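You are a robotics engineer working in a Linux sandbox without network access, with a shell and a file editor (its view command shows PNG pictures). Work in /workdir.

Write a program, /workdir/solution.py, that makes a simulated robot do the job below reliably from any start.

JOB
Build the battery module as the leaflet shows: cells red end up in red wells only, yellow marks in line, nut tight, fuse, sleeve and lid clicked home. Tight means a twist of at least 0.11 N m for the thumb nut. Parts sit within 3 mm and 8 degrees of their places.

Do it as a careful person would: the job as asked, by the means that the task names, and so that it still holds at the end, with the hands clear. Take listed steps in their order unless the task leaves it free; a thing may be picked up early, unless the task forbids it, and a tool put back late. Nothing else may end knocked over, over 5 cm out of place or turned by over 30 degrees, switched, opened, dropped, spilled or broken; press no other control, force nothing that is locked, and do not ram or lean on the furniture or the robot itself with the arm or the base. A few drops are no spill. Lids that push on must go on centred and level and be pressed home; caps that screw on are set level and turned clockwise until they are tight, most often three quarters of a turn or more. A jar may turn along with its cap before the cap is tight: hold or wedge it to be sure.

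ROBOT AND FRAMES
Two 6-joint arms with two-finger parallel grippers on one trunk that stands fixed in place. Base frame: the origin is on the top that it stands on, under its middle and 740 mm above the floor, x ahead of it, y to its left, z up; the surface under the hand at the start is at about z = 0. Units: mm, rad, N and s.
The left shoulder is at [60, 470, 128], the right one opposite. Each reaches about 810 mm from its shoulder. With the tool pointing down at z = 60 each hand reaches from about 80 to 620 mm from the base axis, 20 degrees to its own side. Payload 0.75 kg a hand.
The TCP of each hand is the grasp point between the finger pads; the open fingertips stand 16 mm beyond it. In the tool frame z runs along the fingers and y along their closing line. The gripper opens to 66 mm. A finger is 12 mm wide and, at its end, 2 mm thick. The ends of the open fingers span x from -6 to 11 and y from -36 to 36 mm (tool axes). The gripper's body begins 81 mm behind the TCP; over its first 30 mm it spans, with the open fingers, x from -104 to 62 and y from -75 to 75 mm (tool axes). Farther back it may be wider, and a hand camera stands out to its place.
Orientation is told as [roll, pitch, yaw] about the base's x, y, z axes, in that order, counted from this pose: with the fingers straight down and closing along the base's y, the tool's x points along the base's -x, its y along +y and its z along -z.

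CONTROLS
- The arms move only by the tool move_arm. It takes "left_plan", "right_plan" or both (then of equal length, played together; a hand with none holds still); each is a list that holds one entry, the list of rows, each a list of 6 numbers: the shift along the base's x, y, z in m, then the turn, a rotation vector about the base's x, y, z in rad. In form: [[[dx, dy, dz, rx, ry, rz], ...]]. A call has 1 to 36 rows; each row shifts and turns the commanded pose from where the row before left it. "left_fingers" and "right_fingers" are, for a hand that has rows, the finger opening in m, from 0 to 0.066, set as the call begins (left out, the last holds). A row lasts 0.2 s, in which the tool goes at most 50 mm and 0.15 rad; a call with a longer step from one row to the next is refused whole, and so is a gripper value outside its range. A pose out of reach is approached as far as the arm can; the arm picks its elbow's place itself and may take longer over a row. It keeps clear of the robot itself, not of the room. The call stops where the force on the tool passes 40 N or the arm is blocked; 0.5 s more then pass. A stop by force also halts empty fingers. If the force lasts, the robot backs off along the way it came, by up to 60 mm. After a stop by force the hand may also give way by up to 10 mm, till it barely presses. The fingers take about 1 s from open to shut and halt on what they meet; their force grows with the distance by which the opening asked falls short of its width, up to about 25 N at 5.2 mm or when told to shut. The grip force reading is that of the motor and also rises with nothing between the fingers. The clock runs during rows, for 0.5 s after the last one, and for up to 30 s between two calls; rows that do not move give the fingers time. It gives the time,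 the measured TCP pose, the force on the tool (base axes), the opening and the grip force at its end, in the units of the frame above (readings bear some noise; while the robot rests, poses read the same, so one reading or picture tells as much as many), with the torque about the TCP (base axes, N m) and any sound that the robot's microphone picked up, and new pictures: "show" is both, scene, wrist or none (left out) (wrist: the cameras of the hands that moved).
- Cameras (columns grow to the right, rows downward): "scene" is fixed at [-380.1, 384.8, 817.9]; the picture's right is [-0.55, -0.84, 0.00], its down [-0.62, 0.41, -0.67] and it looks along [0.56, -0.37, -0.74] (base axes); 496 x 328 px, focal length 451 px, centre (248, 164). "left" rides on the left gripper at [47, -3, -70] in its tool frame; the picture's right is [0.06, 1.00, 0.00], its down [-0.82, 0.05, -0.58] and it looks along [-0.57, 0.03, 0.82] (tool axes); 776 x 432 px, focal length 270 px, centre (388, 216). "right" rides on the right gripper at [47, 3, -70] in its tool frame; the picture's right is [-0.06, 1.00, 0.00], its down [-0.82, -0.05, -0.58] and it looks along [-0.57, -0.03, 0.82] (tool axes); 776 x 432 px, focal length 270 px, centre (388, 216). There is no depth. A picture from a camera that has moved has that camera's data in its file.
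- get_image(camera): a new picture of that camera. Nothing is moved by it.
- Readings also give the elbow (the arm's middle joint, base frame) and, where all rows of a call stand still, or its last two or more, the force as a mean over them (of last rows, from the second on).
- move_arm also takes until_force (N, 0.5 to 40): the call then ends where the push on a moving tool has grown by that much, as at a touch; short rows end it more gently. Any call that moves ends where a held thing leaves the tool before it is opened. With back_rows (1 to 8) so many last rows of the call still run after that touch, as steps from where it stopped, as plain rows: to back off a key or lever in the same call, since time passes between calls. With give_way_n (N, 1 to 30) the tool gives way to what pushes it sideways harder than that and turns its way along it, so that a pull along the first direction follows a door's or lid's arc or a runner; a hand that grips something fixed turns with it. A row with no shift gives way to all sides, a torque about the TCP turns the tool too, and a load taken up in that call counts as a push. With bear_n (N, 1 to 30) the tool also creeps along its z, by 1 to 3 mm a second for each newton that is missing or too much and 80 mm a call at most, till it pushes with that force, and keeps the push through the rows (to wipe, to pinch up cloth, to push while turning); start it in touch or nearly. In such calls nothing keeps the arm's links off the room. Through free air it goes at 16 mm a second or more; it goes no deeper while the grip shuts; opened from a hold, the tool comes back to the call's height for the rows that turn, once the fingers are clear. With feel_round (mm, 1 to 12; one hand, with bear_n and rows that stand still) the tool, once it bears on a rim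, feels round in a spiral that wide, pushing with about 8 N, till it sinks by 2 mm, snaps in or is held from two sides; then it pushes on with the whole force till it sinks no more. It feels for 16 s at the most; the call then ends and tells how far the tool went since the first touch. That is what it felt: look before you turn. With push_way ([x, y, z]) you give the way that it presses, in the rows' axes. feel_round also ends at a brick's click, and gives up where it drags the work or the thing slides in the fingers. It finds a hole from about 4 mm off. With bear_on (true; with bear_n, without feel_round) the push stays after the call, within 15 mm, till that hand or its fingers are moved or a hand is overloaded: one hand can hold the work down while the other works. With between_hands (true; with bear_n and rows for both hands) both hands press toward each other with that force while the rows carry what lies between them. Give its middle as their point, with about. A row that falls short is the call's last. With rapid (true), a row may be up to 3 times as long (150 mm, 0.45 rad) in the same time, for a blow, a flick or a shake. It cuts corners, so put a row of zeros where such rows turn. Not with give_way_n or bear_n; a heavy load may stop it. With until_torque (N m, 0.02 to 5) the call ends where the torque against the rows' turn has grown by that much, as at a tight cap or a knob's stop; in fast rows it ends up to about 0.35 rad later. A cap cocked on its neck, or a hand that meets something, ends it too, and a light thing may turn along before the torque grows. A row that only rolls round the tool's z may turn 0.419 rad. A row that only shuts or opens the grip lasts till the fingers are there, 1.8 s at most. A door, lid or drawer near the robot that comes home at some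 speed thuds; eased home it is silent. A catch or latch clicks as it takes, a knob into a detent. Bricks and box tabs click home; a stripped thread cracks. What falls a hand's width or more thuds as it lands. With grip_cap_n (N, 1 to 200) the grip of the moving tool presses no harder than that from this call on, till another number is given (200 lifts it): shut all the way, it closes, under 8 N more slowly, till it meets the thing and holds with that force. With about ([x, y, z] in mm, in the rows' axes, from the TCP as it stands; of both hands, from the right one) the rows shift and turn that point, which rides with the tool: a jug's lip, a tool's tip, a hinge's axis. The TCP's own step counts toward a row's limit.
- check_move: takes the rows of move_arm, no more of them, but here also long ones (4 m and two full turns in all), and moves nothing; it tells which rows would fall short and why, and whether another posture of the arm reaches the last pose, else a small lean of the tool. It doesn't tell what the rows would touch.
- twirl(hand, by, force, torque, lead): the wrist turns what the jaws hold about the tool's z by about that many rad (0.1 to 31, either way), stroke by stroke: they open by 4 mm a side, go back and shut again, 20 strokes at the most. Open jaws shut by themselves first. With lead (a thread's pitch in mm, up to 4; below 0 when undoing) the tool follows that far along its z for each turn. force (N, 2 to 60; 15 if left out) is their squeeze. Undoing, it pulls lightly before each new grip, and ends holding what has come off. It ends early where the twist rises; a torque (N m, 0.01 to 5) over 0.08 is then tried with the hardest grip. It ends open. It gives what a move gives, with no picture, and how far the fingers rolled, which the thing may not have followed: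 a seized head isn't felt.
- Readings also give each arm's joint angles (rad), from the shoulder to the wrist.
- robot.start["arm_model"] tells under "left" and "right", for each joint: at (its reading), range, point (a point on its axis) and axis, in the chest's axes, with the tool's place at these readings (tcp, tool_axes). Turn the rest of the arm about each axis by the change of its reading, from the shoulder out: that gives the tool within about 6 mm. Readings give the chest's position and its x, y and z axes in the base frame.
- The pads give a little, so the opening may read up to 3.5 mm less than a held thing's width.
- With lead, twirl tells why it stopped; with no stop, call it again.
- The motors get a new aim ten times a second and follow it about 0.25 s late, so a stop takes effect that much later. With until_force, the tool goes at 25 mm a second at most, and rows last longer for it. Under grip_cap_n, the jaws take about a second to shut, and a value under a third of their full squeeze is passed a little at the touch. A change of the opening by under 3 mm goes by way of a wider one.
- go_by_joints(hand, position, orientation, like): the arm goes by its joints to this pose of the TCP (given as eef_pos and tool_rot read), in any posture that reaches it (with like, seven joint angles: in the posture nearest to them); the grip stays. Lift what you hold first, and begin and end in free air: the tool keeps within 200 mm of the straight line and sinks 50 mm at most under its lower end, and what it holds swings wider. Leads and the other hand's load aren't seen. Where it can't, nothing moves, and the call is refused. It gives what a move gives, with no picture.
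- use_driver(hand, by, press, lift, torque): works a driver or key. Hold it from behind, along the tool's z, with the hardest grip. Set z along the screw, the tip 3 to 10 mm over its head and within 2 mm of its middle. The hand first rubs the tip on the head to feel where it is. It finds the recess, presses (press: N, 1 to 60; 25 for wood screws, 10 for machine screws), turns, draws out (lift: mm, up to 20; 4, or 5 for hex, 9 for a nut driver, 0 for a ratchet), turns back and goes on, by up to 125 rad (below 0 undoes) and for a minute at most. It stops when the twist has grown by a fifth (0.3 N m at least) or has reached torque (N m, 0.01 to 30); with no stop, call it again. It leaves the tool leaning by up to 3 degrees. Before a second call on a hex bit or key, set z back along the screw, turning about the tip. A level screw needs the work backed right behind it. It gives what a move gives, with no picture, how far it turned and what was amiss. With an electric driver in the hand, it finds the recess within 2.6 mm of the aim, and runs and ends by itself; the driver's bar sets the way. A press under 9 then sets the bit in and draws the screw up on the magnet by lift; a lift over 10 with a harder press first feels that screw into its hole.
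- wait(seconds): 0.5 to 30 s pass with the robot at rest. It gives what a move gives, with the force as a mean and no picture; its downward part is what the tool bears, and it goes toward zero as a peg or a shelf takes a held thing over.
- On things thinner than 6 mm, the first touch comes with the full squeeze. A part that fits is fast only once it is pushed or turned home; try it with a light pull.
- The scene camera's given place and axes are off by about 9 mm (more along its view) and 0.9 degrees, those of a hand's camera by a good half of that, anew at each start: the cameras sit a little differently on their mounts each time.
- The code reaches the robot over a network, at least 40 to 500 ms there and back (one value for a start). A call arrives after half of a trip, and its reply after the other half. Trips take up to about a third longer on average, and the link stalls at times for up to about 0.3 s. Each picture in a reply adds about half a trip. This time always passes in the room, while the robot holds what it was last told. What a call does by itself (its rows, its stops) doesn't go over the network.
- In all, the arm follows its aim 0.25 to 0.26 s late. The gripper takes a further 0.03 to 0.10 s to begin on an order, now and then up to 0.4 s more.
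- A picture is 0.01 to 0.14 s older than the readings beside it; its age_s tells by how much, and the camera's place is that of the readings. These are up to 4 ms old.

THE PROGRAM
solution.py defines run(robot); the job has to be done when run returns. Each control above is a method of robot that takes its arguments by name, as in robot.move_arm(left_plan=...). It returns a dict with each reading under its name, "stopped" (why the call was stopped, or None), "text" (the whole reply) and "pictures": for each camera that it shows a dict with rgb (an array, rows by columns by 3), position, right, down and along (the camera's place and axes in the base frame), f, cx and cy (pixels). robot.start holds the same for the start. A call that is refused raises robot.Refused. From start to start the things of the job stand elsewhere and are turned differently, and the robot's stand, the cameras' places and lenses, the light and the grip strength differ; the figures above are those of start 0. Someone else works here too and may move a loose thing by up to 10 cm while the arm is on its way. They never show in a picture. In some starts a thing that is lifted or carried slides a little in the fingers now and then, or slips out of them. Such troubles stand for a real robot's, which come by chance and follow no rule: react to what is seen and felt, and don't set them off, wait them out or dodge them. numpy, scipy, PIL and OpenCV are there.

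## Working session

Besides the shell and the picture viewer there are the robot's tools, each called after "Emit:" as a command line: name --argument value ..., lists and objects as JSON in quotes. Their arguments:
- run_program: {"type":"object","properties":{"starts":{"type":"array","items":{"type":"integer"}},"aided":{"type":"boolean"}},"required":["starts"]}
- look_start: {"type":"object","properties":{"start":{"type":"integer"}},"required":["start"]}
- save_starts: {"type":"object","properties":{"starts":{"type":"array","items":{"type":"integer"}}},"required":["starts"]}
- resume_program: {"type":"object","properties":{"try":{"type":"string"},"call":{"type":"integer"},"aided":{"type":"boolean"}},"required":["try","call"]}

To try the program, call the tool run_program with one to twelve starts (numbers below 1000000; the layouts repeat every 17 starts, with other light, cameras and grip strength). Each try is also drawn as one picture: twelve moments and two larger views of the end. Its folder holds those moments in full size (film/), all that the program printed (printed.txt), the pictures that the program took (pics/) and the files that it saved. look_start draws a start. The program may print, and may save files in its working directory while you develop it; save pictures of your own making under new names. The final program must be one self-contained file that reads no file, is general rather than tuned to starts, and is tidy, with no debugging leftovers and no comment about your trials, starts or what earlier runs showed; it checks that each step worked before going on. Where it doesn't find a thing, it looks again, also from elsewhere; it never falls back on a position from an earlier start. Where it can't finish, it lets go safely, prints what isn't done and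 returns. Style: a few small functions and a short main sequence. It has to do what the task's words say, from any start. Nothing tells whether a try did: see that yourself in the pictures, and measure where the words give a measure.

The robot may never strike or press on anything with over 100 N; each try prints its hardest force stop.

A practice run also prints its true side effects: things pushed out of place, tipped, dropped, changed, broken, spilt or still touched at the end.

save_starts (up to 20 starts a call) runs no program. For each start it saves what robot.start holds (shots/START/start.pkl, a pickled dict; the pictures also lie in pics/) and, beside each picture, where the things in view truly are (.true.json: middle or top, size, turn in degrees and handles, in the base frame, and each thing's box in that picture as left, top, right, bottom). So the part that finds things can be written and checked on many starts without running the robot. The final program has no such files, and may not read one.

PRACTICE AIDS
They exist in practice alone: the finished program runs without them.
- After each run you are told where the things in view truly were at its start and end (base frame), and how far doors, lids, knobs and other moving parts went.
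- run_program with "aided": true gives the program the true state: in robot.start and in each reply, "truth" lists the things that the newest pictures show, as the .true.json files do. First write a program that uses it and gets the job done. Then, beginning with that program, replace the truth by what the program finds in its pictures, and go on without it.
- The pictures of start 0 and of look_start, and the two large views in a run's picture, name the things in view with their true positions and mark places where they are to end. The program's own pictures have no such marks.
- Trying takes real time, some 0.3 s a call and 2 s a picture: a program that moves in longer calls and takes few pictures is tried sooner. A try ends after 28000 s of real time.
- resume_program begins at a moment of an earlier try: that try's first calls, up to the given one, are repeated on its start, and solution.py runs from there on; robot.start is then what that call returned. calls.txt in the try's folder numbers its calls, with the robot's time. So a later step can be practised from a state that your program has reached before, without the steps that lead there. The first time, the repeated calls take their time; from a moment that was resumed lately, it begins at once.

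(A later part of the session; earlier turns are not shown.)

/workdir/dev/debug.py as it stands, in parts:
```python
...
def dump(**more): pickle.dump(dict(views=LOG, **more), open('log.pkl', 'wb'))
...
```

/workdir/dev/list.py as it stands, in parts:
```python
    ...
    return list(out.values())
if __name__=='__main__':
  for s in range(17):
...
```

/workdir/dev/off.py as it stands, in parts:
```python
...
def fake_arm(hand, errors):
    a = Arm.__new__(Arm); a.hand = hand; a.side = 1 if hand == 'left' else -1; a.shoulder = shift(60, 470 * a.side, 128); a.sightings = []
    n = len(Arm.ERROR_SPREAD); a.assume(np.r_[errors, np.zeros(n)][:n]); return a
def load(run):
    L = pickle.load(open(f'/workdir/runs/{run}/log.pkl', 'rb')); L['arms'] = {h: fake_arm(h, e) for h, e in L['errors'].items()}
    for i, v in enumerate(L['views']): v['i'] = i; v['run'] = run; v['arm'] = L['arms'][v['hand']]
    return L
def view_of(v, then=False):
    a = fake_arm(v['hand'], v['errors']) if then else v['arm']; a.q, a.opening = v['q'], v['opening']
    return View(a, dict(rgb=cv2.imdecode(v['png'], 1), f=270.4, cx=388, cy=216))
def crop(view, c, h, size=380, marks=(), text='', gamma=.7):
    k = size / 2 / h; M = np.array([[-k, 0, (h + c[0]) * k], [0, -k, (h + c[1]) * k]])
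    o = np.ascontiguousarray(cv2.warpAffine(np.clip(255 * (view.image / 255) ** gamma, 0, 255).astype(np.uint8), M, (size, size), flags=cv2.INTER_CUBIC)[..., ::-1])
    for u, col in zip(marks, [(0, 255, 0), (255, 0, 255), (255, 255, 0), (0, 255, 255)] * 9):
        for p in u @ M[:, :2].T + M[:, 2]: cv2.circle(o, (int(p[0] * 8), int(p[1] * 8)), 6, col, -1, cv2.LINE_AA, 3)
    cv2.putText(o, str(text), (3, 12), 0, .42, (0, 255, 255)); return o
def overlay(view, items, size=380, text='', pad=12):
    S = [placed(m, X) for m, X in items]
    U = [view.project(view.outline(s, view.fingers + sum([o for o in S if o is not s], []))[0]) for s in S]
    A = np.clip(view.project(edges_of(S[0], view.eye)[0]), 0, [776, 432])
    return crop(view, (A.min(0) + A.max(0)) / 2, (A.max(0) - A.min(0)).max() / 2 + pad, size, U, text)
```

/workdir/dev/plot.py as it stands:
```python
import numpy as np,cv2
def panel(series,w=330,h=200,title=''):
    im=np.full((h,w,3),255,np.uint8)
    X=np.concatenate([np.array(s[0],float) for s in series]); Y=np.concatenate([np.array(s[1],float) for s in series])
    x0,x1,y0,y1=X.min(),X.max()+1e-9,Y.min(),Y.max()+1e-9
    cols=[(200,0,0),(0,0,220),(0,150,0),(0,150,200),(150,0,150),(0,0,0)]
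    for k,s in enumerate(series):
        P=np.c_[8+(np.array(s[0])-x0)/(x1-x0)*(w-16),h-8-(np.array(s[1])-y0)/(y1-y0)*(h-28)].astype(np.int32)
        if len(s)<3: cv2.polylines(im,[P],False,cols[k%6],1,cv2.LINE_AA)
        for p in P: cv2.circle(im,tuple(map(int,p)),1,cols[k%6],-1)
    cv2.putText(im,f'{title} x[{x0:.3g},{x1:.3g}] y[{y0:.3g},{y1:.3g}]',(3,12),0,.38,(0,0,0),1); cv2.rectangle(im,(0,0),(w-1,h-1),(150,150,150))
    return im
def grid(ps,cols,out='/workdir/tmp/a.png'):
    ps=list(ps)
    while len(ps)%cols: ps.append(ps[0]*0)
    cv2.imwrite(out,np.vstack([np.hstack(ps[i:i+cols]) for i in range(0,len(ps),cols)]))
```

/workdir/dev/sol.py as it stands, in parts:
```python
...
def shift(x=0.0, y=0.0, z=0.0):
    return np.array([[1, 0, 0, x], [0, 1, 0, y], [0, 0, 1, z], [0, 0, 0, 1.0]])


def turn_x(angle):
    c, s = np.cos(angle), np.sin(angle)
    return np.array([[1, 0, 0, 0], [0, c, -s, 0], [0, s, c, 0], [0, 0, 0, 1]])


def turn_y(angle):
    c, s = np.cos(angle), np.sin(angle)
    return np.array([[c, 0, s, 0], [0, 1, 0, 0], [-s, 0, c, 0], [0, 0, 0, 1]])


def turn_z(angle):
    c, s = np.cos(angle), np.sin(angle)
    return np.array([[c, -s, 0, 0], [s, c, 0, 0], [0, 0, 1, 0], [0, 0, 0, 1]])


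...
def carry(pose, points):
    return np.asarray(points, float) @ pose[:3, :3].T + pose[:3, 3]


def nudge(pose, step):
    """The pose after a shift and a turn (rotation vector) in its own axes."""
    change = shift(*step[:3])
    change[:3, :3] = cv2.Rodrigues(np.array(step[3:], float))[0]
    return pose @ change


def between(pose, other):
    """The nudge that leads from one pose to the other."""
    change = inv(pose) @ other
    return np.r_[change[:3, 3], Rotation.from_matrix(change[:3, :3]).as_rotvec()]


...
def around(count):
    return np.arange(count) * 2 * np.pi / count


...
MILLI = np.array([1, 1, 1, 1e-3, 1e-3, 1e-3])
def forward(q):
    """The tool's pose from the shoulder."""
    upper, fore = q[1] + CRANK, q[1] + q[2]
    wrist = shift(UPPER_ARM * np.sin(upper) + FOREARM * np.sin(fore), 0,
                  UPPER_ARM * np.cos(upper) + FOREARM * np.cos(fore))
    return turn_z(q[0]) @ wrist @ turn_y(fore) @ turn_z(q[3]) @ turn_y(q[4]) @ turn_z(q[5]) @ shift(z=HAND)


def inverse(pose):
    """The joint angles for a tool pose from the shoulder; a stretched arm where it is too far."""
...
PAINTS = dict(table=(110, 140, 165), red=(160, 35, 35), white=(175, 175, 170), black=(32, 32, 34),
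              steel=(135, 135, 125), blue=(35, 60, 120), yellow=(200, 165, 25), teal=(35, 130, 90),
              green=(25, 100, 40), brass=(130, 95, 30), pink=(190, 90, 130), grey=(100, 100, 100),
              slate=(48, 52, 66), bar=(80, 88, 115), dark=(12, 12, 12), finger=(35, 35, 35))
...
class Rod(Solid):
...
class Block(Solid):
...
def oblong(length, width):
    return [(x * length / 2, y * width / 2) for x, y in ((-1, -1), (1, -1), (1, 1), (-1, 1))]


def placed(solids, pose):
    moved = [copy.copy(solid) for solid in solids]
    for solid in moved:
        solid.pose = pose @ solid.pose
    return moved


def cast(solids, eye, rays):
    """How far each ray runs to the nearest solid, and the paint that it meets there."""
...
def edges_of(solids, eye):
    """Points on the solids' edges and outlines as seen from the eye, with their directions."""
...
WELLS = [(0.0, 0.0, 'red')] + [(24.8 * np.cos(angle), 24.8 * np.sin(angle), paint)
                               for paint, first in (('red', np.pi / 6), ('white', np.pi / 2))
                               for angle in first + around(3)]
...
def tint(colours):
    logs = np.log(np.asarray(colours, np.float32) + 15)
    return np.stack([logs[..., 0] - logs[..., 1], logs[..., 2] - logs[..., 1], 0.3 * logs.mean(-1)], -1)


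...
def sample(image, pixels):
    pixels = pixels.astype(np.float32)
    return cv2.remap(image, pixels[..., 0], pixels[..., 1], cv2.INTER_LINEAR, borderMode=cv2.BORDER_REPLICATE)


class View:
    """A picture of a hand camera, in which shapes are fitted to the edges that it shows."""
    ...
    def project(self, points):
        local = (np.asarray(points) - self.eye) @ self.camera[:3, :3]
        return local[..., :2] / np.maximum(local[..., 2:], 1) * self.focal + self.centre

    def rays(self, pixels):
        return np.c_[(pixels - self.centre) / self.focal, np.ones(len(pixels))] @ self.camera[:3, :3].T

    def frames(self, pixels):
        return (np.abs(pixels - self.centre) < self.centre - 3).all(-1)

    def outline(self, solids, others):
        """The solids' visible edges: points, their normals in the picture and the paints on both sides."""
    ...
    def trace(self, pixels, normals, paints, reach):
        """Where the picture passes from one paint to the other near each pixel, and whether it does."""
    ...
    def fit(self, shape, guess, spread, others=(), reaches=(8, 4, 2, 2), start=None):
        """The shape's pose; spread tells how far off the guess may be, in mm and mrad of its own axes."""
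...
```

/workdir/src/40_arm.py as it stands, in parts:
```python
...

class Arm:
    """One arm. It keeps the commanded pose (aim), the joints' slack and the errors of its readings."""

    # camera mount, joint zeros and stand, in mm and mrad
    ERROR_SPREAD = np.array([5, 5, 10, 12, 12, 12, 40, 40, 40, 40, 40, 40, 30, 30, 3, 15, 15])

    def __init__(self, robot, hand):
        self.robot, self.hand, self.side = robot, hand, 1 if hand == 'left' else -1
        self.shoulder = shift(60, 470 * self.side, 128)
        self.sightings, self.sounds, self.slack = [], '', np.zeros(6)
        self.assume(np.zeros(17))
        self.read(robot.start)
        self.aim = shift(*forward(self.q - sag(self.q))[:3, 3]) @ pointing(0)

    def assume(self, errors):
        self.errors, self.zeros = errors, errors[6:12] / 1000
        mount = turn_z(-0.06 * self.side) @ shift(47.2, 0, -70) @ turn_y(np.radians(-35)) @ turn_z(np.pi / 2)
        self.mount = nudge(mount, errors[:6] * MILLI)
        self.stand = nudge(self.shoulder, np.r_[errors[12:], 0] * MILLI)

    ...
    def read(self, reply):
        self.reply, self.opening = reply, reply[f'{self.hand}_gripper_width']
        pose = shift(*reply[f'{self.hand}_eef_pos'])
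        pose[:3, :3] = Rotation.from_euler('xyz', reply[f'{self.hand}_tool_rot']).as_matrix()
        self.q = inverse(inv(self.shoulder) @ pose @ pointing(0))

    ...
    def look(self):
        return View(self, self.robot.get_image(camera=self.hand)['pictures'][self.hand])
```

```bash
cd /workdir; python - <<'E'
import re
p='src/40_arm.py'; s=open(p).read()
s=s.replace("""        self.sightings, self.sounds, self.slack = [], '', np.zeros(6)
""","""        self.sightings, self.sounds, self.slack = [], '', np.zeros(6)
""")
s=s.replace("""        mount = turn_z(-0.06 * self.side) @ shift(47.2, 0, -70) @ turn_y(np.radians(-35)) @ turn_z(np.pi / 2)
        self.mount = nudge(mount, errors[:6] * MILLI)""","""        self.mount = nudge(self.given_mount, errors[:6] * MILLI)""")
s=s.replace("""        self.assume(np.zeros(17))
        self.read(robot.start)
""","""        self.read(robot.start)
        self.given_mount = inv(self.shoulder @ forward(self.q)) @ camera_pose(robot.start['pictures'][hand])
        self.assume(np.zeros(17))
""")
s=s.replace("""        return View(self, self.robot.get_image(camera=self.hand)['pictures'][self.hand])
""","""        picture = self.robot.get_image(camera=self.hand)['pictures'][self.hand]
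        self.q = inverse(inv(self.shoulder) @ camera_pose(picture) @ inv(self.given_mount))
        return View(self, picture)
""")
s=s.replace("""class Arm:""","""def camera_pose(picture):
    pose = shift(*picture['position'])
    pose[:3, :3] = Rotation.from_matrix(np.c_[picture['right'], picture['down'], picture['along']]).as_matrix()
    return pose


class Arm:""")
open(p,'w').write(s)
p='dev/off.py'; s=open(p).read()
s=s.replace("a.sightings = []\n","a.sightings = []\n    a.given_mount = turn_z(-0.06 * a.side) @ shift(47.2, 0, -70) @ turn_y(np.radians(-35)) @ turn_z(np.pi / 2)\n")
s+='''
def bundle(make, par, obs, free, rounds=3, spread=(3, 3, 1.5, 20, 20, 100), reaches=(4, 2), least=.3):
    """obs: dicts with V, X (guess); adds fit"""
    for rd in range(rounds):
        H = np.eye(len(free)) * .3; g = np.zeros(len(free)); model = make(par); alt = [make({**par, k: par[k] + .001}) for k in free]
        for o in obs:
            V = o['V']; sp = np.array(o.get('spread', spread), float); oth = o.get('others', [])
            f = o['fit'] = V.fit(o.get('wrap', list)(model), o['X'], sp, oth, reaches, start=o['fit'].pose if 'fit' in o else None)
            if f.share < least: continue
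            X = f.pose; S = placed(o.get('wrap', list)(model), X); P, n, paints = V.outline(S, V.fingers + oth); A = edges_of(S, V.eye)[0]; i = cdist(P, A).argmin(1)
            tgt, found = V.trace(V.project(P), n, paints, reaches[0]); e = ((tgt - V.project(P)) * n).sum(1); loc = carry(inv(V.camera), P)
            gw = (np.c_[n, -(n * loc[:, :2]).sum(1) / loc[:, 2]] * V.focal / loc[:, 2:]) @ V.camera[:3, :3].T; go = gw @ X[:3, :3]; J = np.c_[go, np.cross(carry(inv(X), P), go)]
            K = []
            for m in alt:
                B = edges_of(placed(o.get('wrap', list)(m), X), V.eye)[0]; K.append(((B[i] - P) * gw).sum(1) / .001 if len(B) == len(A) else 0 * e)
            K = np.stack(K, 1); w = found / (1 + (e / (reaches[0] / 2)) ** 2); T = np.diag(1 / (sp * MILLI) ** 2); Ai = inv(J.T @ (w[:, None] * J) + T); B = K.T @ (w[:, None] * J)
            H += K.T @ (w[:, None] * K) - B @ Ai @ B.T; g += K.T @ (w * e) - B @ Ai @ (J.T @ (w * e) - T @ between(o['X'], X))
        for k, d in zip(free, np.linalg.solve(H, g)): par[k] += np.clip(d, -2, 2)
    print('share', np.round([o['fit'].share for o in obs], 2).tolist()); print({k: round(float(v), 2) for k, v in par.items()}); return par
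'''
open(p,'w').write(s)
E
cd dev; cat > s3.py <<'E'
from off import *
for s in range(0,17,4):
    st=pickle.load(open(f'../shots/{s}/start.pkl','rb'))
    class R: start=st
    print([between(fake_arm(h,[]).given_mount,Arm(R,h).given_mount)/MILLI for h in ('left','right')])
def plate(p): return [Rod('white',p['z0'],p['z1'],38),Rod('white',p['z1'],p['hz'],p['hr']),Rod('steel',p['hz'],50,p['sr']),*[Rod('brass',p['z1'],p['pz'],p['pr'],(s*p['px'],0)) for s in(-1,1)],
   *[Block('grey',p['z1'],p['z1']+.2,oblong(p['sl'],p['sw']),(0,s*p['sy'])) for s in(-1,1)],Block('yellow',p['z1'],p['z1']+.2,oblong(p['yl'],p['yw']),(p['yx'],0))]
def octagon(p): return [(sx*x,sy*y) for sx,sy,o in((1,1,1),(-1,1,-1),(-1,-1,1),(1,-1,-1)) for x,y in [(p['w'],p['y1']),(p['x2'],p['y2'])][::o]]
def board(p):
    m=[Block('black',0,p['z0'],octagon(p)),Block('green',p['z0'],p['z1'],octagon(p))]+[Block('black',p['z1'],p['z1']+.5,oblong(p[f'l{k}'],p[f'w{k}']),(p[f'x{k}'],p[f'y{k}'])) for k in 'abcdef']
    m+=[Rod('dark',p['z1']-1,p['z1']+.01,p['hr'] if x else p['cr'],(x*p['hx'],0)) for x in(-1,0,1)]
    for s in(-1,1): m+=[Block('white',p['z1'],15,oblong(p['wall'],p['oy']),(s*(p['ox']-p['wall'])/2,p['sy'])),Block('white',p['z1'],15,oblong(p['ox'],p['wall']),(0,p['sy']+s*(p['oy']-p['wall'])/2))]
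    return m
BP=dict(w=27.5,y1=24.7,x2=10.2,y2=35.6,z0=7.4,z1=9.1,hr=2.9,cr=3.1,hx=22,wall=2.5,ox=20.1,oy=18.1,sy=-27.5)
for k,v in zip('abcdef',[(-18.9,14.1,7,5),(-8,23.8,5,7),(7.3,24.2,9,9),(18.7,14.4,7.5,5.5),(-18.8,-14.9,4.1,8.1),(20.3,-15.1,4.1,8.1)]): BP.update({'x'+k:v[0],'y'+k:v[1],'l'+k:v[2],'w'+k:v[3]})
M={'link plate':(plate,dict(z0=11.1,z1=15.2,hz=31.3,hr=6.5,sr=2.7,pz=41.3,pr=2.3,px=22,sl=30.1,sw=10.1,sy=20,yl=6.1,yw=11.1,yx=-33.5)),
 'control board':(board,BP),
 'module lid':(lambda p:[Rod('slate',0,p['z0'],p['r0']),Rod('slate',p['z0'],p['z1'],43,bore=p['b']),Rod('slate',p['z1'],15,p['r1'],bore=p['b']),Block('slate bar',2,15.05,oblong(p['bw'],p['bl']))],dict(z0=6.5,r0=39.5,z1=9,r1=41,b=32,bw=7.1,bl=66.1)),
 'contact pillar':(lambda p:[Rod('brass',0,16,p['r']),Rod('dark',-.01,16.01,p['b'])],dict(r=6,b=2.8)),
 'thumb nut':(lambda p:[Rod('brass',0,p['z'],p['c']),Rod('black',p['z'],20,p['r']),Rod('dark',-.01,20.01,p['b'])],dict(r=12.3,b=3.2,z=7.9,c=7)),
 'pink fuse':(lambda p:[Block('pink',0,24,oblong(p['a'],p['b'])),Block('white',23,24.05,oblong(p['c'],p['d']))],dict(a=14.1,b=12.1,c=11.1,d=9.1))}
out=[]
for name,(make,par) in M.items():
    obs=[]
    for run in ('0','12','7'):
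        L=load('009_start'+run); t=min(L['truth'][name],key=lambda t:t['centre'][1])
        if t['tilt']: continue
        X=shift(*t['centre'][:2],t['foot_top_z'][0])@turn_z(np.radians(t['yaw']+90))
        for v in L['views']:
            if v['tag']==name:
                V=view_of(v); obs.append(dict(V=V,X=X,fit=V.fit(make(par),X,np.array([3,3,1.5,20,20,100]))))
    print(name); bundle(make,par,obs,list(par),4); bundle(make,par,obs,list(par),2,reaches=(2,))
    out+=[overlay(o['V'],[(make(par),o['fit'].pose)],300) for o in (obs[0],obs[3],obs[-1])]
grid(out,6)
E
python s3.py
```

```text
[array([-0.2,  0. , -0.1, -1.9, -0.7,  1. ]), array([-0.5, -1. , -0.7, -2.1, -0.8, -0.1])]
[array([-0. , -0. , -0.4,  1.8, -0.7, -1.7]), array([ 0.3,  0.1,  0.8,  0.5, -0.2, -0.7])]
[array([-0. , -0.2, -0.4, -2.4, -1. ,  0.2]), array([ 0.8, -0.4,  0.2, -2.2, -1.4,  0.7])]
[array([ 0. ,  0. , -0.6, -2.9, -0.9, -0.1]), array([ 0.4, -0.9, -0.2, -2.7,  0.2,  0.2])]
[array([-0.1, -0.5, -0.2, -3.8,  1. , -1. ]), array([ 0.9, -0.5,  0.1, -3.5,  0.7, -1.6])]
link plate
share [0.92, 0.91, 0.9, 0.51, 0.72, 0.49, 0.88, 0.9, 0.81, 0.78, 0.83, 0.93, 0.88, 0.43, 0.47, 0.42, 0.9, 0.91]
{'z0': 11.8, 'z1': 14.16, 'hz': 30.06, 'hr': 7.15, 'sr': 2.76, 'pz': 40.97, 'pr': 2.23, 'px': 21.95, 'sl': 31.84, 'sw': 9.92, 'sy': 19.95, 'yl': 6.79, 'yw': 11.77, 'yx': -33.34}
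share [0.93, 0.92, 0.9, 0.61, 0.73, 0.56, 0.88, 0.9, 0.81, 0.78, 0.83, 0.94, 0.88, 0.5, 0.48, 0.46, 0.91, 0.91]
{'z0': 13.23, 'z1': 14.18, 'hz': 30.19, 'hr': 7.11, 'sr': 2.8, 'pz': 40.99, 'pr': 2.29, 'px': 21.86, 'sl': 31.83, 'sw': 9.92, 'sy': 19.94, 'yl': 6.78, 'yw': 11.76, 'yx': -33.31}
control board
share [0.88, 0.93, 0.88, 0.62, 0.53, 0.43, 0.97, 0.96, 0.88, 0.91, 0.74, 0.59, 0.45, 0.14, 0.96, 0.94]
{'w': 28.13, 'y1': 26.52, 'x2': 10.04, 'y2': 37.74, 'z0': 6.32, 'z1': 7.62, 'hr': 3.09, 'cr': 3.08, 'hx': 22.45, 'wall': 2.5, 'ox': 19.94, 'oy': 17.84, 'sy': -27.65, 'xa': -19.48, 'ya': 14.27, 'la': 8.04, 'wa': 5.96, 'xb': -8.27, 'yb': 24.5, 'lb': 5.97, 'wb': 8.05, 'xc': 8.09, 'yc': 24.55, 'lc': 10.13, 'wc': 10.1, 'xd': 19.35, 'yd': 14.34, 'ld': 8.17, 'wd': 6.04, 'xe': -19.48, 'ye': -14.29, 'le': 3.93, 'we': 8.1, 'xf': 19.33, 'yf': -14.28, 'lf': 4.14, 'wf': 8.09}
share [0.88, 0.93, 0.87, 0.62, 0.55, 0.46, 0.97, 0.96, 0.88, 0.91, 0.74, 0.61, 0.47, 0.14, 0.95, 0.94]
{'w': 28.04, 'y1': 26.42, 'x2': 10.15, 'y2': 37.62, 'z0': 6.24, 'z1': 7.82, 'hr': 3.1, 'cr': 3.08, 'hx': 22.42, 'wall': 2.57, 'ox': 19.98, 'oy': 17.9, 'sy': -27.54, 'xa': -19.42, 'ya': 14.22, 'la': 8.02, 'wa': 5.95, 'xb': -8.24, 'yb': 24.43, 'lb': 5.95, 'wb': 8.03, 'xc': 8.08, 'yc': 24.48, 'lc': 10.11, 'wc': 10.06, 'xd': 19.3, 'yd': 14.3, 'ld': 8.13, 'wd': 6.01, 'xe': -19.43, 'ye': -14.25, 'le': 3.92, 'we': 8.07, 'xf': 19.28, 'yf': -14.22, 'lf': 4.11, 'wf': 8.07}
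module lid
share [0.81, 0.94, 0.95, 0.67, 0.78, 0.85, 0.9, 0.78, 0.86, 0.83, 0.68, 0.65, 0.74, 0.61, 0.77, 0.84, 0.98, 0.99, 0.96, 0.77, 0.79, 0.81, 0.81, 0.99]
{'z0': 7.21, 'r0': 38.3, 'z1': 9.0, 'r1': 41.18, 'b': 31.99, 'bw': 7.99, 'bl': 67.1}
share [0.81, 0.94, 0.95, 0.66, 0.79, 0.87, 0.9, 0.8, 0.86, 0.84, 0.67, 0.66, 0.73, 0.62, 0.78, 0.84, 0.98, 0.99, 0.98, 0.75, 0.79, 0.81, 0.81, 0.99]
{'z0': 7.18, 'r0': 38.3, 'z1': 9.0, 'r1': 41.13, 'b': 31.99, 'bw': 8.02, 'bl': 67.07}
contact pillar
share [0.76, 0.76, 0.55, 0.79, 0.76, 0.89, 0.78, 0.84, 0.7, 0.9]
{'r': 5.88, 'b': 2.73}
share [0.76, 0.78, 0.56, 0.79, 0.76, 0.87, 0.76, 0.82, 0.7, 0.9]
{'r': 5.91, 'b': 2.7}
thumb nut
share [0.63, 0.67, 0.9, 1.0, 0.93, 0.31, 0.23, 0.86, 0.67, 0.8, 0.2, 0.15, 0.19, 0.66, 0.16, 0.21, 0.83, 0.73]
{'r': 12.33, 'b': 3.04, 'z': 8.93, 'c': 6.86}
share [0.65, 0.67, 0.9, 1.0, 0.93, 0.29, 0.21, 0.86, 0.67, 0.8, 0.17, 0.12, 0.17, 0.66, 0.17, 0.19, 0.81, 0.73]
{'r': 12.36, 'b': 3.12, 'z': 8.99, 'c': 6.89}
pink fuse
share [0.78, 0.84, 0.7, 0.96, 0.89, 0.94, 0.8, 0.98, 1.0, 0.81, 0.87, 0.84, 0.95, 0.79, 0.58, 0.91, 0.33]
{'a': 13.7, 'b': 11.75, 'c': 11.37, 'd': 9.36}
share [0.86, 0.85, 0.7, 0.96, 0.89, 0.94, 0.8, 0.98, 1.0, 0.83, 0.91, 0.84, 0.95, 0.75, 0.58, 0.96, 0.33]
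{'a': 13.7, 'b': 11.76, 'c': 11.39, 'd': 9.34}
```

View /workdir/tmp/a.png

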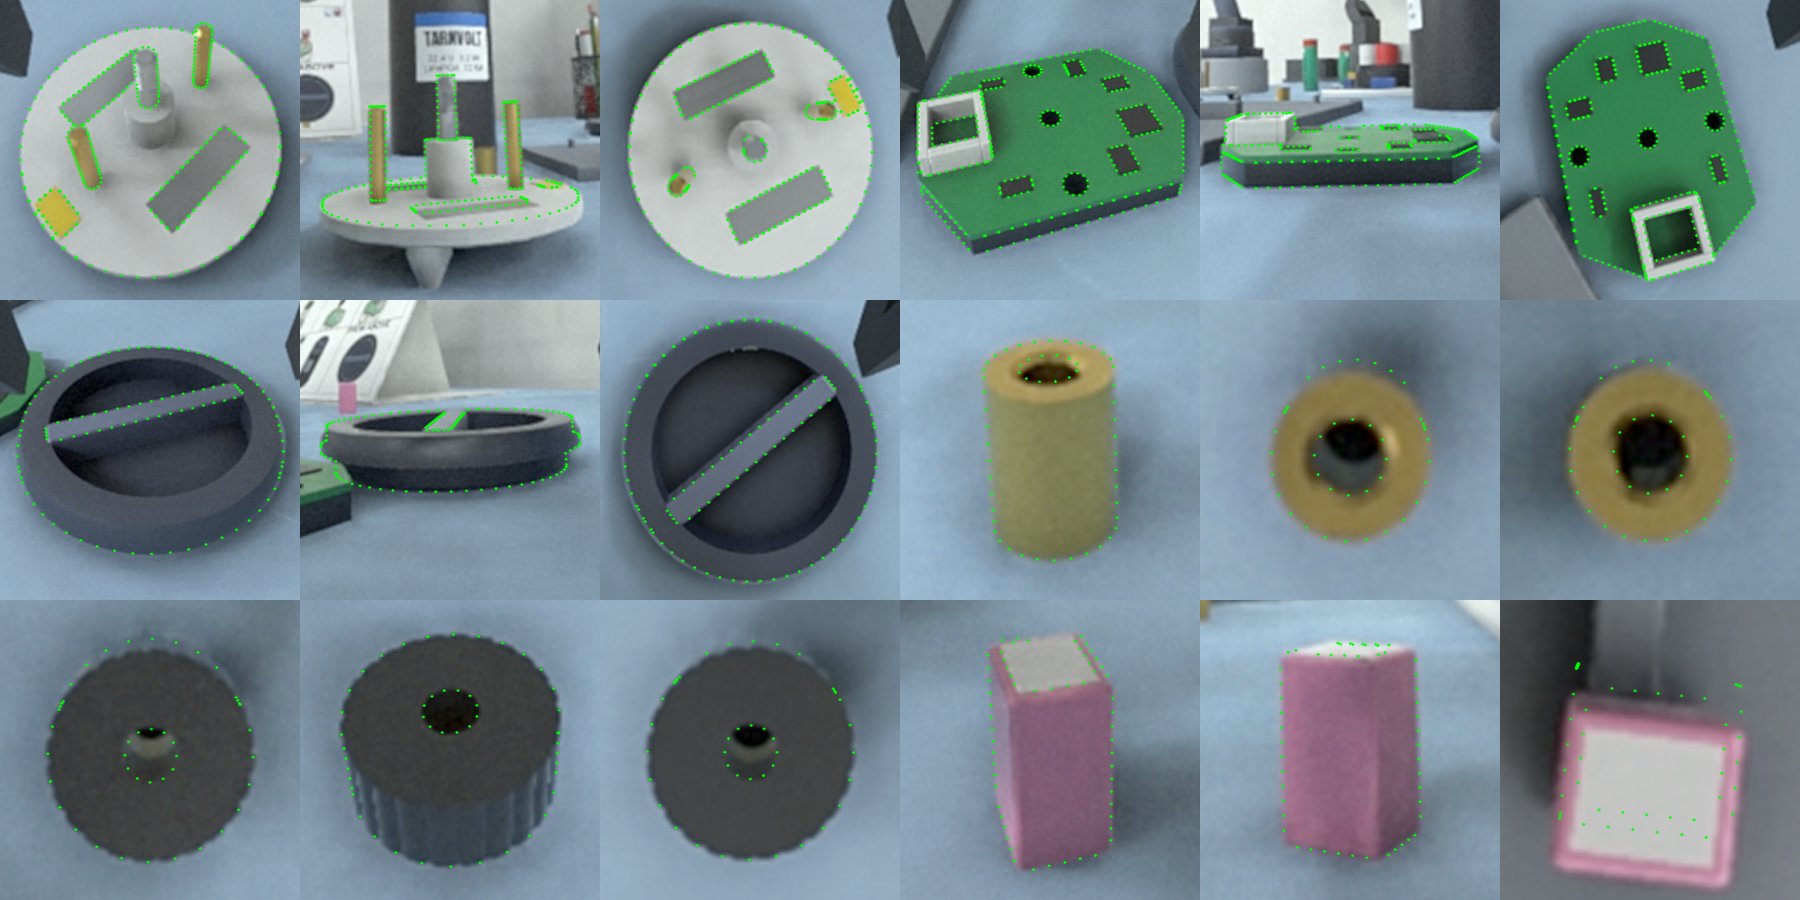

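```bash
cd /workdir/dev; cat > s4.py <<'E'
from off import *
out=[]
def label(p,paint,z0,z1): return [Block(paint,z0,z1,[(-43.2*np.cos(a),-43.2*np.sin(a)) for a in np.linspace(a0,a0+p['arc']/43,4)]) for a0 in(-p['arc']/43,0)]
def sleeve(p): return [Rod('black',0,135,43,bore=p['b'])]+label(p,'white',p['z0'],p['z1'])+label(p,'blue',p['z1'],p['z2'])
def cell(p): return [Rod('teal teal steel',0,p['z'],p['r']),Rod('red',p['z'],p['t'],p['r2']),Rod('steel',68,70.02,p['b'])]
def foot(p): return [Block('grey steel',0,8,oblong(p['jx'],p['jy'])),Rod('black',8,p['rz'],p['rr']),Rod('black',p['rz'],p['lz'],p['lr']),Block('yellow',8,p['tz'],oblong(p['tw'],p['tl']),(-p['tx'],0)),Block('blue',8,p['bz'],oblong(p['bw'],p['bl']),(p['bx'],0)),
  *[Block('blue',8,p['bz'],oblong(p['bl'],p['bw']),(0,y*p['bx'])) for y in(-1,1)],*[Block('blue',8,p['bz'],oblong(p['sw'],p['sl']),(-p['sx'],y*p['sy'])) for y in(-1,1)],*[Rod(c,p['lz']-3,53,p['ro'],(x*p['pitch']/24.8,y*p['pitch']/24.8),bore=p['ri']) for x,y,c in WELLS]]
M={'module sleeve':(sleeve,dict(b=40,arc=29,z0=50.1,z1=92.2,z2=103.3)),'battery cell':(cell,dict(z=61.1,r=10.5,r2=10.5,t=69.5,b=4)),
 'module foot':(foot,dict(jx=120,jy=130,rz=26.1,rr=43,lz=32.2,lr=39.5,tz=24.1,tw=8.1,tl=10.1,tx=47.2,bz=18.1,bw=8.1,bl=24.1,bx=48,sw=10.1,sl=8.1,sx=49,sy=9.7,ro=12.5,ri=11.2,pitch=24.8))}
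for name,(make,par) in M.items():
    obs=[]
    for run in ('0','12'):
        L=load('009_start'+run)
        for t in L['truth'][name]:
            X=shift(*t['centre'][:2],t['foot_top_z'][0]*(name!='module foot'))@turn_z(np.radians(t['yaw']+90))
            if t['tilt']: X=X@shift(z=70)@turn_x(np.pi)
            for v in L['views']:
                if v['tag']==name or name=='module foot' and v['tag']=='wide':
                    V=view_of(v)
                    if norm(V.eye-t['centre'])<(260 if 'module' in name else 165) and V.frames(V.project(t['centre'])): obs.append(dict(V=V,X=X,spread=(3,3,1.5,8,8,100),fit=V.fit(make(par),X,np.array([3,3,1.5,20,20,100]))))
    print(name); bundle(make,par,obs,list(par),4,reaches=(8,2)); bundle(make,par,obs,list(par),2,reaches=(2,))
    out+=[overlay(o['V'],[(make(par),o['fit'].pose)],300) for o in (obs[0],obs[3],obs[-2],obs[-1])]
def fing(p): return [Block('finger',-60,p['z'],[(p['a'],p['y0']),(p['b'],p['y0']),(p['b2'],p['t']),(p['a'],p['t'])],top_outline=[(p['x0'],p['y']),(p['x1'],p['y']),(p['x1']+(p['b2']-p['b'])*(p['e']-p['y'])/(p['t']-p['y0']),p['e']),(p['x0'],p['e'])])]
par=dict(z=16,a=-28,b=28,b2=28,t=33,x0=-2,x1=8.1,e=1.5,y=0,y0=0); obs=[]
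def wrap(w): return lambda m:placed(m,shift(y=w/2))+placed(placed(m,shift(y=w/2)),np.diag([1.,-1,1,1]))
for run in ('008_start13','008_start8','009_start0','009_start12','009_start7'):
    L=load(run)
    for v in L['views']:
        if v['tag'] in('fingers','cal') and v['i']%2: V=view_of(v); obs.append(dict(V=V,X=V.tool,wrap=wrap(v['opening']),spread=(1.5,1.5,1.5,8,8,40))); V.fingers=[]
bundle(fing,par,obs,list(par),4,reaches=(16,8),least=.05); bundle(fing,par,obs,list(par),4,reaches=(4,2),least=.1)
print(np.array([between(o['X'],o['fit'].pose)/MILLI for o in obs])[::4])
for o in obs[::9][:6]: V=o['V']; out.append(crop(V,(388,300),300,300,[V.project(V.outline(placed(o['wrap'](fing(par)),o['fit'].pose),[])[0])]))
grid(out,6)
E
python s4.py
```

```text
module sleeve
share [0.84, 0.83, 0.83, 0.93, 0.96, 0.97, 0.37, 0.49, 0.87, 0.88, 0.9, 0.94, 0.9, 0.95, 0.46, 0.46]
{'b': 40.0, 'arc': 30.9, 'z0': 54.02, 'z1': 94.57, 'z2': 104.95}
share [0.84, 0.84, 0.85, 0.92, 0.96, 0.97, 0.37, 0.49, 0.88, 0.88, 0.9, 0.94, 0.91, 0.96, 0.46, 0.46]
{'b': 40.0, 'arc': 30.89, 'z0': 53.95, 'z1': 94.48, 'z2': 104.86}
battery cell
share [1.0, 0.85, 0.35, 0.44, 0.12, 0.24, 0.34, 0.25, 0.18, 0.5, 0.23, 0.26, 0.46, 0.0, 0.27, 0.38, 0.23, 0.22, 0.29, 0.19]
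{'z': 60.89, 'r': 9.95, 'r2': 10.09, 't': 67.32, 'b': 4.14}
share [1.0, 0.85, 0.3, 0.23, 0.12, 0.18, 0.29, 0.26, 0.17, 0.49, 0.25, 0.24, 0.24, 0.0, 0.29, 0.34, 0.31, 0.21, 0.34, 0.2]
{'z': 62.29, 'r': 9.96, 'r2': 9.88, 't': 67.92, 'b': 4.09}
module foot
share [0.82, 0.8, 0.84, 0.83, 0.92, 0.85, 0.74, 0.82, 0.89, 0.82, 0.85, 0.77, 0.86, 0.8, 0.88, 0.9, 0.9, 0.83, 0.84, 0.83, 0.92, 0.81, 0.83]
{'jx': 120.05, 'jy': 130.13, 'rz': 25.96, 'rr': 42.88, 'lz': 32.45, 'lr': 39.13, 'tz': 23.81, 'tw': 8.3, 'tl': 10.24, 'tx': 47.16, 'bz': 17.71, 'bw': 8.32, 'bl': 23.63, 'bx': 48.05, 'sw': 10.22, 'sl': 8.29, 'sx': 49.16, 'sy': 9.69, 'ro': 12.53, 'ri': 10.83, 'pitch': 24.71}
share [0.83, 0.8, 0.84, 0.82, 0.92, 0.87, 0.75, 0.82, 0.88, 0.8, 0.85, 0.77, 0.87, 0.81, 0.87, 0.91, 0.91, 0.83, 0.83, 0.82, 0.93, 0.84, 0.83]
{'jx': 119.93, 'jy': 129.95, 'rz': 25.73, 'rr': 42.9, 'lz': 32.72, 'lr': 38.94, 'tz': 23.83, 'tw': 8.36, 'tl': 10.25, 'tx': 47.06, 'bz': 17.73, 'bw': 8.19, 'bl': 23.66, 'bx': 47.98, 'sw': 10.24, 'sl': 8.3, 'sx': 48.94, 'sy': 9.71, 'ro': 12.49, 'ri': 10.93, 'pitch': 24.71}
share [0.59, 0.51, 0.58, 0.5, 0.51, 0.44, 0.43, 0.6, 0.49, 0.49, 0.61, 0.6, 0.47, 0.55, 0.59, 0.43, 0.4, 0.54, 0.39, 0.46, 0.57, 0.32, 0.55, 0.61, 0.41, 0.46, 0.39, 0.49, 0.39, 0.52, 0.45, 0.51, 0.52, 0.41, 0.48, 0.4, 0.28, 0.59, 0.57, 0.56, 0.32, 0.46, 0.34, 0.29, 0.43, 0.35, 0.48, 0.35]
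{'z': 15.07, 'a': -27.49, 'b': 27.95, 'b2': 23.97, 't': 38.87, 'x0': -1.47, 'x1': 8.94, 'e': 1.34, 'y': 0.38, 'y0': 7.59}
share [0.92, 0.78, 0.89, 0.75, 0.84, 0.77, 0.73, 0.86, 0.7, 0.9, 0.97, 0.88, 0.86, 0.72, 0.93, 0.73, 0.64, 0.87, 0.75, 0.78, 0.97, 0.64, 0.86, 0.95, 0.77, 0.87, 0.9, 0.72, 0.69, 0.91, 0.86, 0.66, 0.85, 0.66, 0.83, 0.38, 0.45, 0.92, 0.87, 0.89, 0.73, 0.78, 0.56, 0.42, 0.67, 0.55, 0.77, 0.55]
{'z': 13.75, 'a': -27.19, 'b': 26.68, 'b2': 23.58, 't': 37.67, 'x0': -0.48, 'x1': 9.64, 'e': 1.83, 'y': 0.03, 'y0': 7.68}
[[  0.5   0.5  -0.1   4.1  -1.4   1.9]
 [ -0.5  -0.   -1.9  -1.6   2.8  -9.4]
 [ -1.2  -0.1  -1.1  -1.9   5.2  -9.1]
 [ -0.5   0.   -1.9  -1.6   3.1  -8.7]
 [  1.1   0.2  -0.6   3.1  -2.2   6. ]
 [  0.5   0.5  -1.8  -0.1   0.5  -7.9]
 [  0.    0.5  -1.3  -2.1   2.3 -10. ]
 [ -1.2   0.7   0.2   3.3   5.9  -2.3]
 [  1.1   2.    0.4   3.4  -5.    2.2]
 [ -1.8   1.2  -0.6   4.1   6.2 -11.9]
 [  0.6   0.8  -0.9  -0.8  -1.5  -2.6]
 [  0.4   0.4  -1.6  -3.9  -1.2  -1.9]]
```

View /workdir/tmp/a.png

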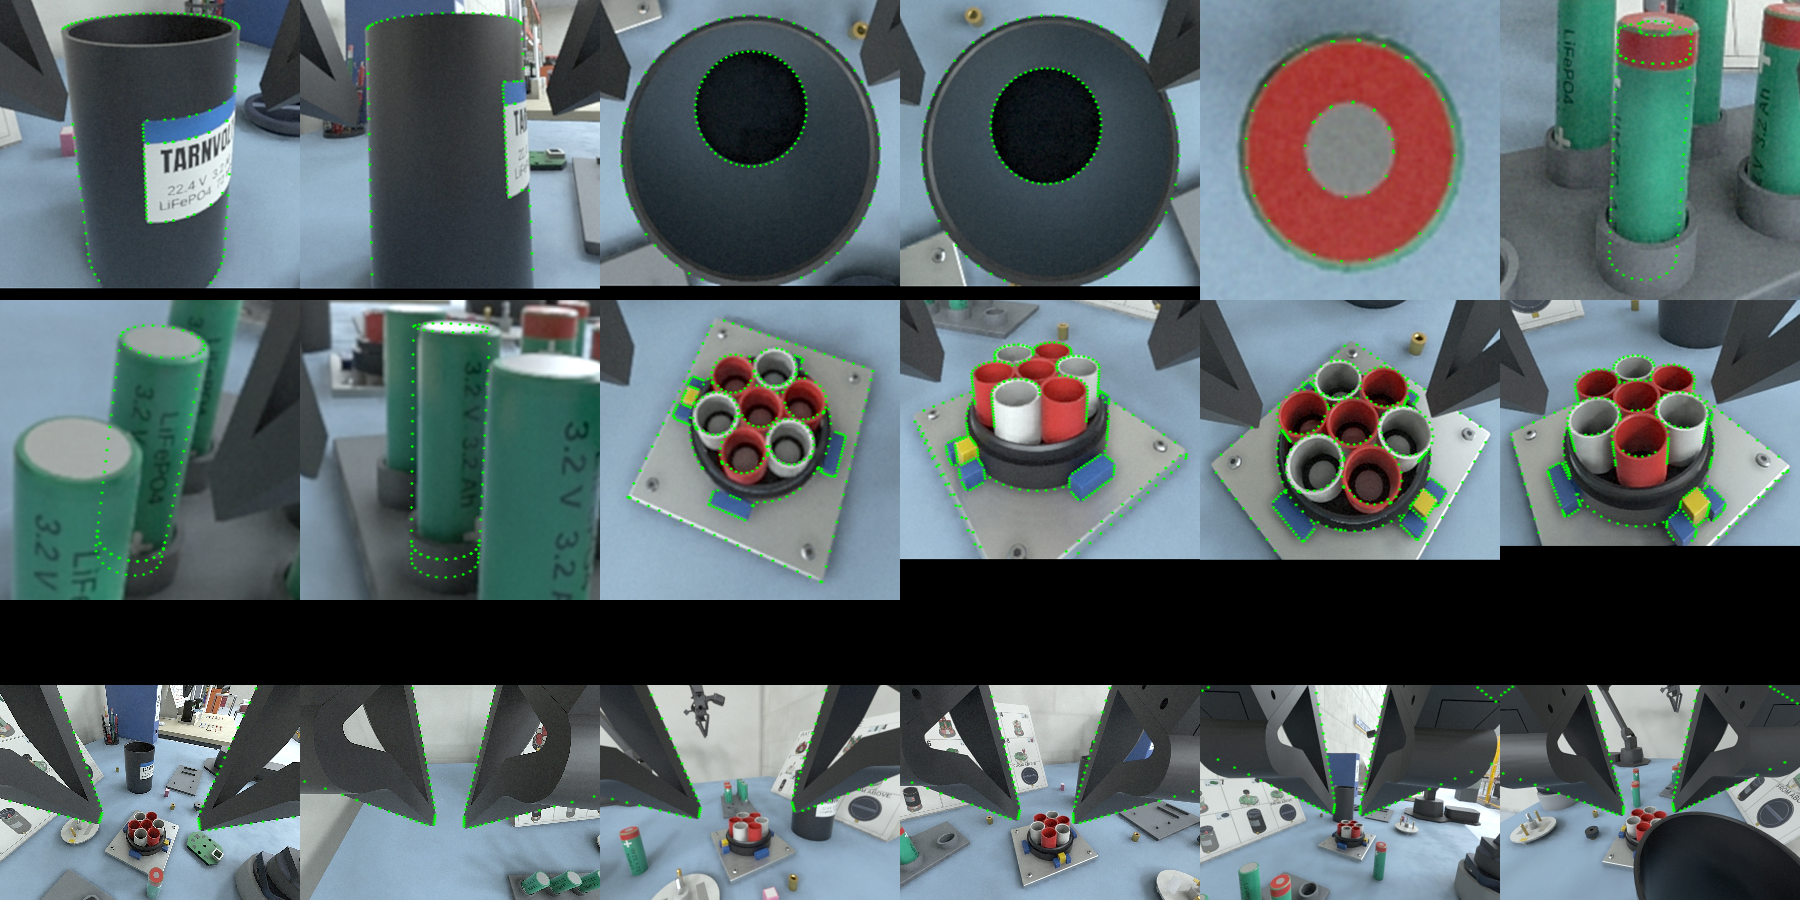

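```bash
cd /workdir; cat > src/25_shapes.py <<'E'

# ---------------------------------------------------------------- shapes of the things

def label_strip(paint, low, high):
    return [Block(paint, low, high, [(-43.2 * np.cos(angle), -43.2 * np.sin(angle)) for angle in half])
            for half in (np.linspace(-0.72, 0, 4), np.linspace(0, 0.72, 4))]


def fingers(opening):
    finger = Block('finger', -60, 12.8, [(-27, 7.6), (26.5, 7.6), (23.4, 37.3), (-27, 37.3)], (0, opening / 2),
                   [(-0.5, 0), (9.6, 0), (9.4, 1.8), (-0.5, 1.8)])
    return [finger] + placed([finger], np.diag([1.0, -1, 1, 1]))


WELLS = [(0.0, 0.0, 'red')] + [(24.7 * np.cos(angle), 24.7 * np.sin(angle), paint)
                               for paint, first in (('red', np.pi / 6), ('white', np.pi / 2))
                               for angle in first + around(3)]
PINS = [(-22, 0), (22, 0)]
SOCKET = -27
BOARD_OUTLINE = [(27.5, 26), (10, 37), (-10, 37), (-27.5, 26), (-27.5, -26), (-10, -37), (10, -37), (27.5, -26)]
CHIPS = [(-19, 14, 8, 6), (-8, 24, 6, 8), (8, 24, 10, 10), (19, 14, 8, 6), (-19, -14, 4, 8), (19, -14, 4, 8)]

FOOT_SHAPE = [Block('grey steel', 0, 8, oblong(120, 130)), Rod('black', 8, 26, 43), Rod('black', 26, 32.5, 39),
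              Block('yellow', 8, 24, oblong(8.2, 10.2), (-47, 0)), Block('blue', 8, 17.8, oblong(8.1, 23.8), (48, 0)),
              *[Block('blue', 8, 17.8, oblong(23.8, 8.1), (0, y)) for y in (-48, 48)],
              *[Block('blue', 8, 17.8, oblong(10.1, 8.2), (-49, y)) for y in (-9.7, 9.7)],
              *[Rod(paint, 29, 53, 12.5, (x, y), bore=10.95) for x, y, paint in WELLS]]
CELL_SHAPE = [Rod('teal', 0, 60, 10.5), Rod('red', 60, 69.5, 10.5), Rod('steel', 69, 70, 4.2),
              Rod('steel', -0.1, 1, 9)]
PLATE_SHAPE = [Rod('white', 10, 14, 38), Rod('white', 14, 30, 7), Rod('steel', 30, 50, 2.8),
               Block('yellow', 14, 14.2, oblong(6.8, 11.8), (-33.4, 0)),
               *[Rod('brass', 14, 41, 2.3, pin) for pin in PINS],
               *[Block('grey', 14, 14.2, oblong(32, 10), (0, y)) for y in (-20, 20)]]
PILLAR_SHAPE = [Rod('brass', 0, 16, 5.95), Rod('dark', -0.01, 16.01, 2.7)]
BOARD_SHAPE = [Block('black', 0, 6.4, BOARD_OUTLINE), Block('green', 6.4, 8, BOARD_OUTLINE),
               *[Block('black', 8, 8.5, oblong(length, width), (x, y)) for x, y, length, width in CHIPS],
               *[Rod('dark', 7, 8.01, 3.05, hole) for hole in PINS + [(0, 0)]],
               *[Block('white', 8, 15, oblong(2.5, 17.6), (x, SOCKET)) for x in (-8.55, 8.55)],
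               *[Block('white', 8, 15, oblong(19.6, 2.5), (0, SOCKET + y)) for y in (-7.55, 7.55)]]
NUT_SHAPE = [Rod('brass', 0, 8.5, 6.9), Rod('black', 8.5, 20, 12.35), Rod('dark', -0.01, 20.01, 3.1)]
FUSE_SHAPE = [Block('pink', 0, 24, oblong(13.7, 11.75)), Block('white', 23, 24.05, oblong(11.4, 9.35))]
SLEEVE_SHAPE = [Rod('black', 0, 135, 43, bore=40), Rod('dark', 0, 0.1, 40),
                *label_strip('white', 54, 94.5), *label_strip('blue', 94.5, 105)]
LID_SHAPE = [Rod('slate', 0, 7, 38.4), Rod('slate', 7, 9, 43), Rod('slate', 9, 15, 41.1),
             Block('slate bar', 14, 15.05, oblong(8, 67))]

E
cd dev; cat > s5.py <<'E'
from off import *
SH={'link plate':PLATE_SHAPE,'control board':BOARD_SHAPE,'module lid':LID_SHAPE,'contact pillar':PILLAR_SHAPE,'thumb nut':NUT_SHAPE,'pink fuse':FUSE_SHAPE,'module sleeve':SLEEVE_SHAPE,'battery cell':CELL_SHAPE,'module foot':FOOT_SHAPE}
def tpose(t):
    X=shift(*t['centre'][:2],t['foot_top_z'][0]*(t['name']!='module foot'))@turn_z(np.radians(t['yaw']+90))
    return X@shift(z=70)@turn_x(np.pi) if t['tilt']==180 else X
if __name__=='__main__':
  C={}; names=list(PAINTS)
  for run in ('009_start0','009_start12','009_start7','008_start13','008_start8'):
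    L=load(run)
    for v in L['views'][::2]:
        V=view_of(v); C.setdefault(('rawtable',run[-4:]+v['hand'][0]),[]).append((cv2.imdecode(v['png'],1).reshape(-1,3).mean(0)/V.image.reshape(-1,3).astype(float).mean(0)*PAINTS['table'])[None])
        for t in v['truth']:
            if t['name'] not in SH or t['tilt'] not in(0,180) or norm(V.eye-t['centre'])>330: continue
            m=SH[t['name']]; f=V.fit(m,tpose(t),np.array([4,4,2,20,20,100]),reaches=(6,2))
            if f.share<.7 or f.count<25: continue
            S=placed(m,f.pose); A=V.project(edges_of(S,V.eye)[0]); px=np.random.uniform(A.min(0),A.max(0),(1200,2)); px=px[V.frames(px)]
            if not len(px): continue
            P=np.array([cast(S+V.fingers,V.eye,V.rays(px+d))[1] for d in([1.5,0],[-1.5,0],[0,1.5],[0,-1.5])]); ok=(P==P[0]).all(0); col=sample(V.image,px[None])[0]
            for p in set(P[0][ok]): C.setdefault((names[p],t['name'].split()[-1] if names[p] not in('table','finger') else ''),[]).append(col[ok&(P[0]==p)][:60])
  C={k:np.vstack(v) for k,v in C.items()}; pickle.dump(C,open('../tmp/col.pkl','wb'))
  for k in sorted(C):
    c=C[k]; c=c[np.argsort(c.sum(1))]; n=len(c); T=tint(c)
    print(k,n,*[np.median(c[int(n*a):int(n*b)+1],0).astype(int) for a,b in((0,.1),(.4,.6),(.9,1))],'sd',(T.std(0)*100).astype(int))
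E
python s5.py; cd ..
```

```text
('bar', 'lid') 470 [66 77 94] [ 73  84 105] [ 86  96 118] sd [1 2 2]
('black', 'board') 385 [ 9 17 20] [34 37 36] [47 56 63] sd [11  8  7]
('black', 'foot') 3591 [5 2 1] [22 23 25] [56 56 56] sd [28  7 11]
('black', 'nut') 540 [14 19 24] [35 38 39] [127 133 139] sd [ 5  5 13]
('black', 'sleeve') 2400 [6 7 8] [27 32 37] [61 73 81] sd [ 7  7 12]
('blue', 'foot') 1328 [19 32 57] [31 54 98] [ 45  74 134] sd [8 6 6]
('blue', 'sleeve') 73 [ 25  55 102] [ 37  82 155] [ 48  97 176] sd [9 6 4]
('brass', 'nut') 119 [26 27 11] [50 50 27] [79 73 41] sd [4 6 6]
('brass', 'pillar') 1620 [57 59 33] [81 81 48] [142 122  68] sd [ 6 10  6]
('brass', 'plate') 185 [86 78 35] [112  96  48] [141 126  71] sd [ 4 10  4]
('dark', 'board') 60 [0 1 0] [1 5 4] [ 8 16 15] sd [12 12  5]
('dark', 'nut') 124 [0 0 0] [3 5 4] [50 56 57] sd [ 5  7 15]
('dark', 'pillar') 413 [10  3  0] [26 20  2] [85 75 34] sd [12 23 12]
('dark', 'sleeve') 295 [0 1 2] [4 6 8] [ 7 11 14] sd [5 3 4]
('finger', '') 2641 [17 21 24] [34 38 39] [ 81  99 110] sd [5 4 9]
('green', 'board') 540 [28 72 40] [ 35 104  55] [ 47 122  68] sd [12  7  4]
('grey', 'foot') 584 [58 72 80] [ 92 109 120] [139 156 163] sd [9 3 7]
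('grey', 'plate') 491 [76 81 80] [116 121 115] [143 149 146] sd [1 2 4]
('pink', 'fuse') 840 [72 44 61] [114  73  98] [177 114 148] sd [7 3 7]
('rawtable', 'art0l') 7 [ 70  87 105] [ 78  97 117] [ 84 103 123] sd [0 0 1]
('rawtable', 'art0r') 43 [ 83 101 125] [ 99 123 146] [110 135 159] sd [0 0 2]
('rawtable', 'art7l') 6 [ 92 108 120] [ 93 111 124] [108 124 136] sd [1 1 1]
('rawtable', 'art7r') 39 [ 81 100 117] [ 92 114 134] [103 128 149] sd [0 0 1]
('rawtable', 'art8l') 7 [ 84 103 118] [ 94 114 128] [ 95 117 135] sd [0 0 1]
('rawtable', 'art8r') 6 [ 85 103 115] [ 93 110 125] [ 98 118 135] sd [0 0 1]
('rawtable', 'rt12l') 6 [ 78  97 115] [ 88 109 128] [ 92 114 130] sd [0 0 1]
('rawtable', 'rt12r') 43 [ 80 104 123] [ 88 115 135] [104 135 158] sd [1 0 2]
('rawtable', 'rt13l') 7 [ 84 101 112] [ 97 115 128] [102 121 135] sd [0 0 1]
('rawtable', 'rt13r') 6 [ 84 103 115] [ 93 112 127] [106 128 145] sd [0 0 2]
('red', 'cell') 1560 [87 30 31] [145  47  43] [164 119 105] sd [34  9  7]
('red', 'foot') 3183 [50  4  3] [111  23  21] [169  52  50] sd [22  4 11]
('slate', 'lid') 780 [ 7  9 14] [33 39 48] [60 67 76] sd [ 7  7 10]
('steel', 'cell') 425 [120 126 120] [133 138 134] [289 303 316] sd [5 2 6]
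('steel', 'foot') 3616 [76 79 78] [115 120 115] [157 166 167] sd [4 2 6]
('steel', 'plate') 114 [74 79 79] [ 98 107 109] [246 257 261] sd [2 2 8]
('table', '') 12467 [44 58 61] [ 98 124 146] [141 171 190] sd [9 7 9]
('teal', 'cell') 1861 [16 53 43] [29 88 72] [ 44 133 106] sd [20  6  6]
('white', 'board') 345 [40 45 40] [137 149 147] [208 218 213] sd [ 2  4 14]
('white', 'foot') 2787 [39 40 36] [104 109 106] [194 203 200] sd [ 5  2 12]
('white', 'fuse') 646 [141 144 139] [188 188 188] [212 213 209] sd [1 1 3]
('white', 'plate') 720 [88 98 97] [165 173 167] [202 212 209] sd [1 1 6]
('white', 'sleeve') 309 [35 38 40] [152 167 169] [208 222 227] sd [ 3  1 13]
('yellow', 'foot') 241 [96 86 24] [170 150  28] [183 166  56] sd [ 1 31  5]
('yellow', 'plate') 87 [163 146  32] [192 170  36] [219 197  70] sd [ 1 24  3]
```

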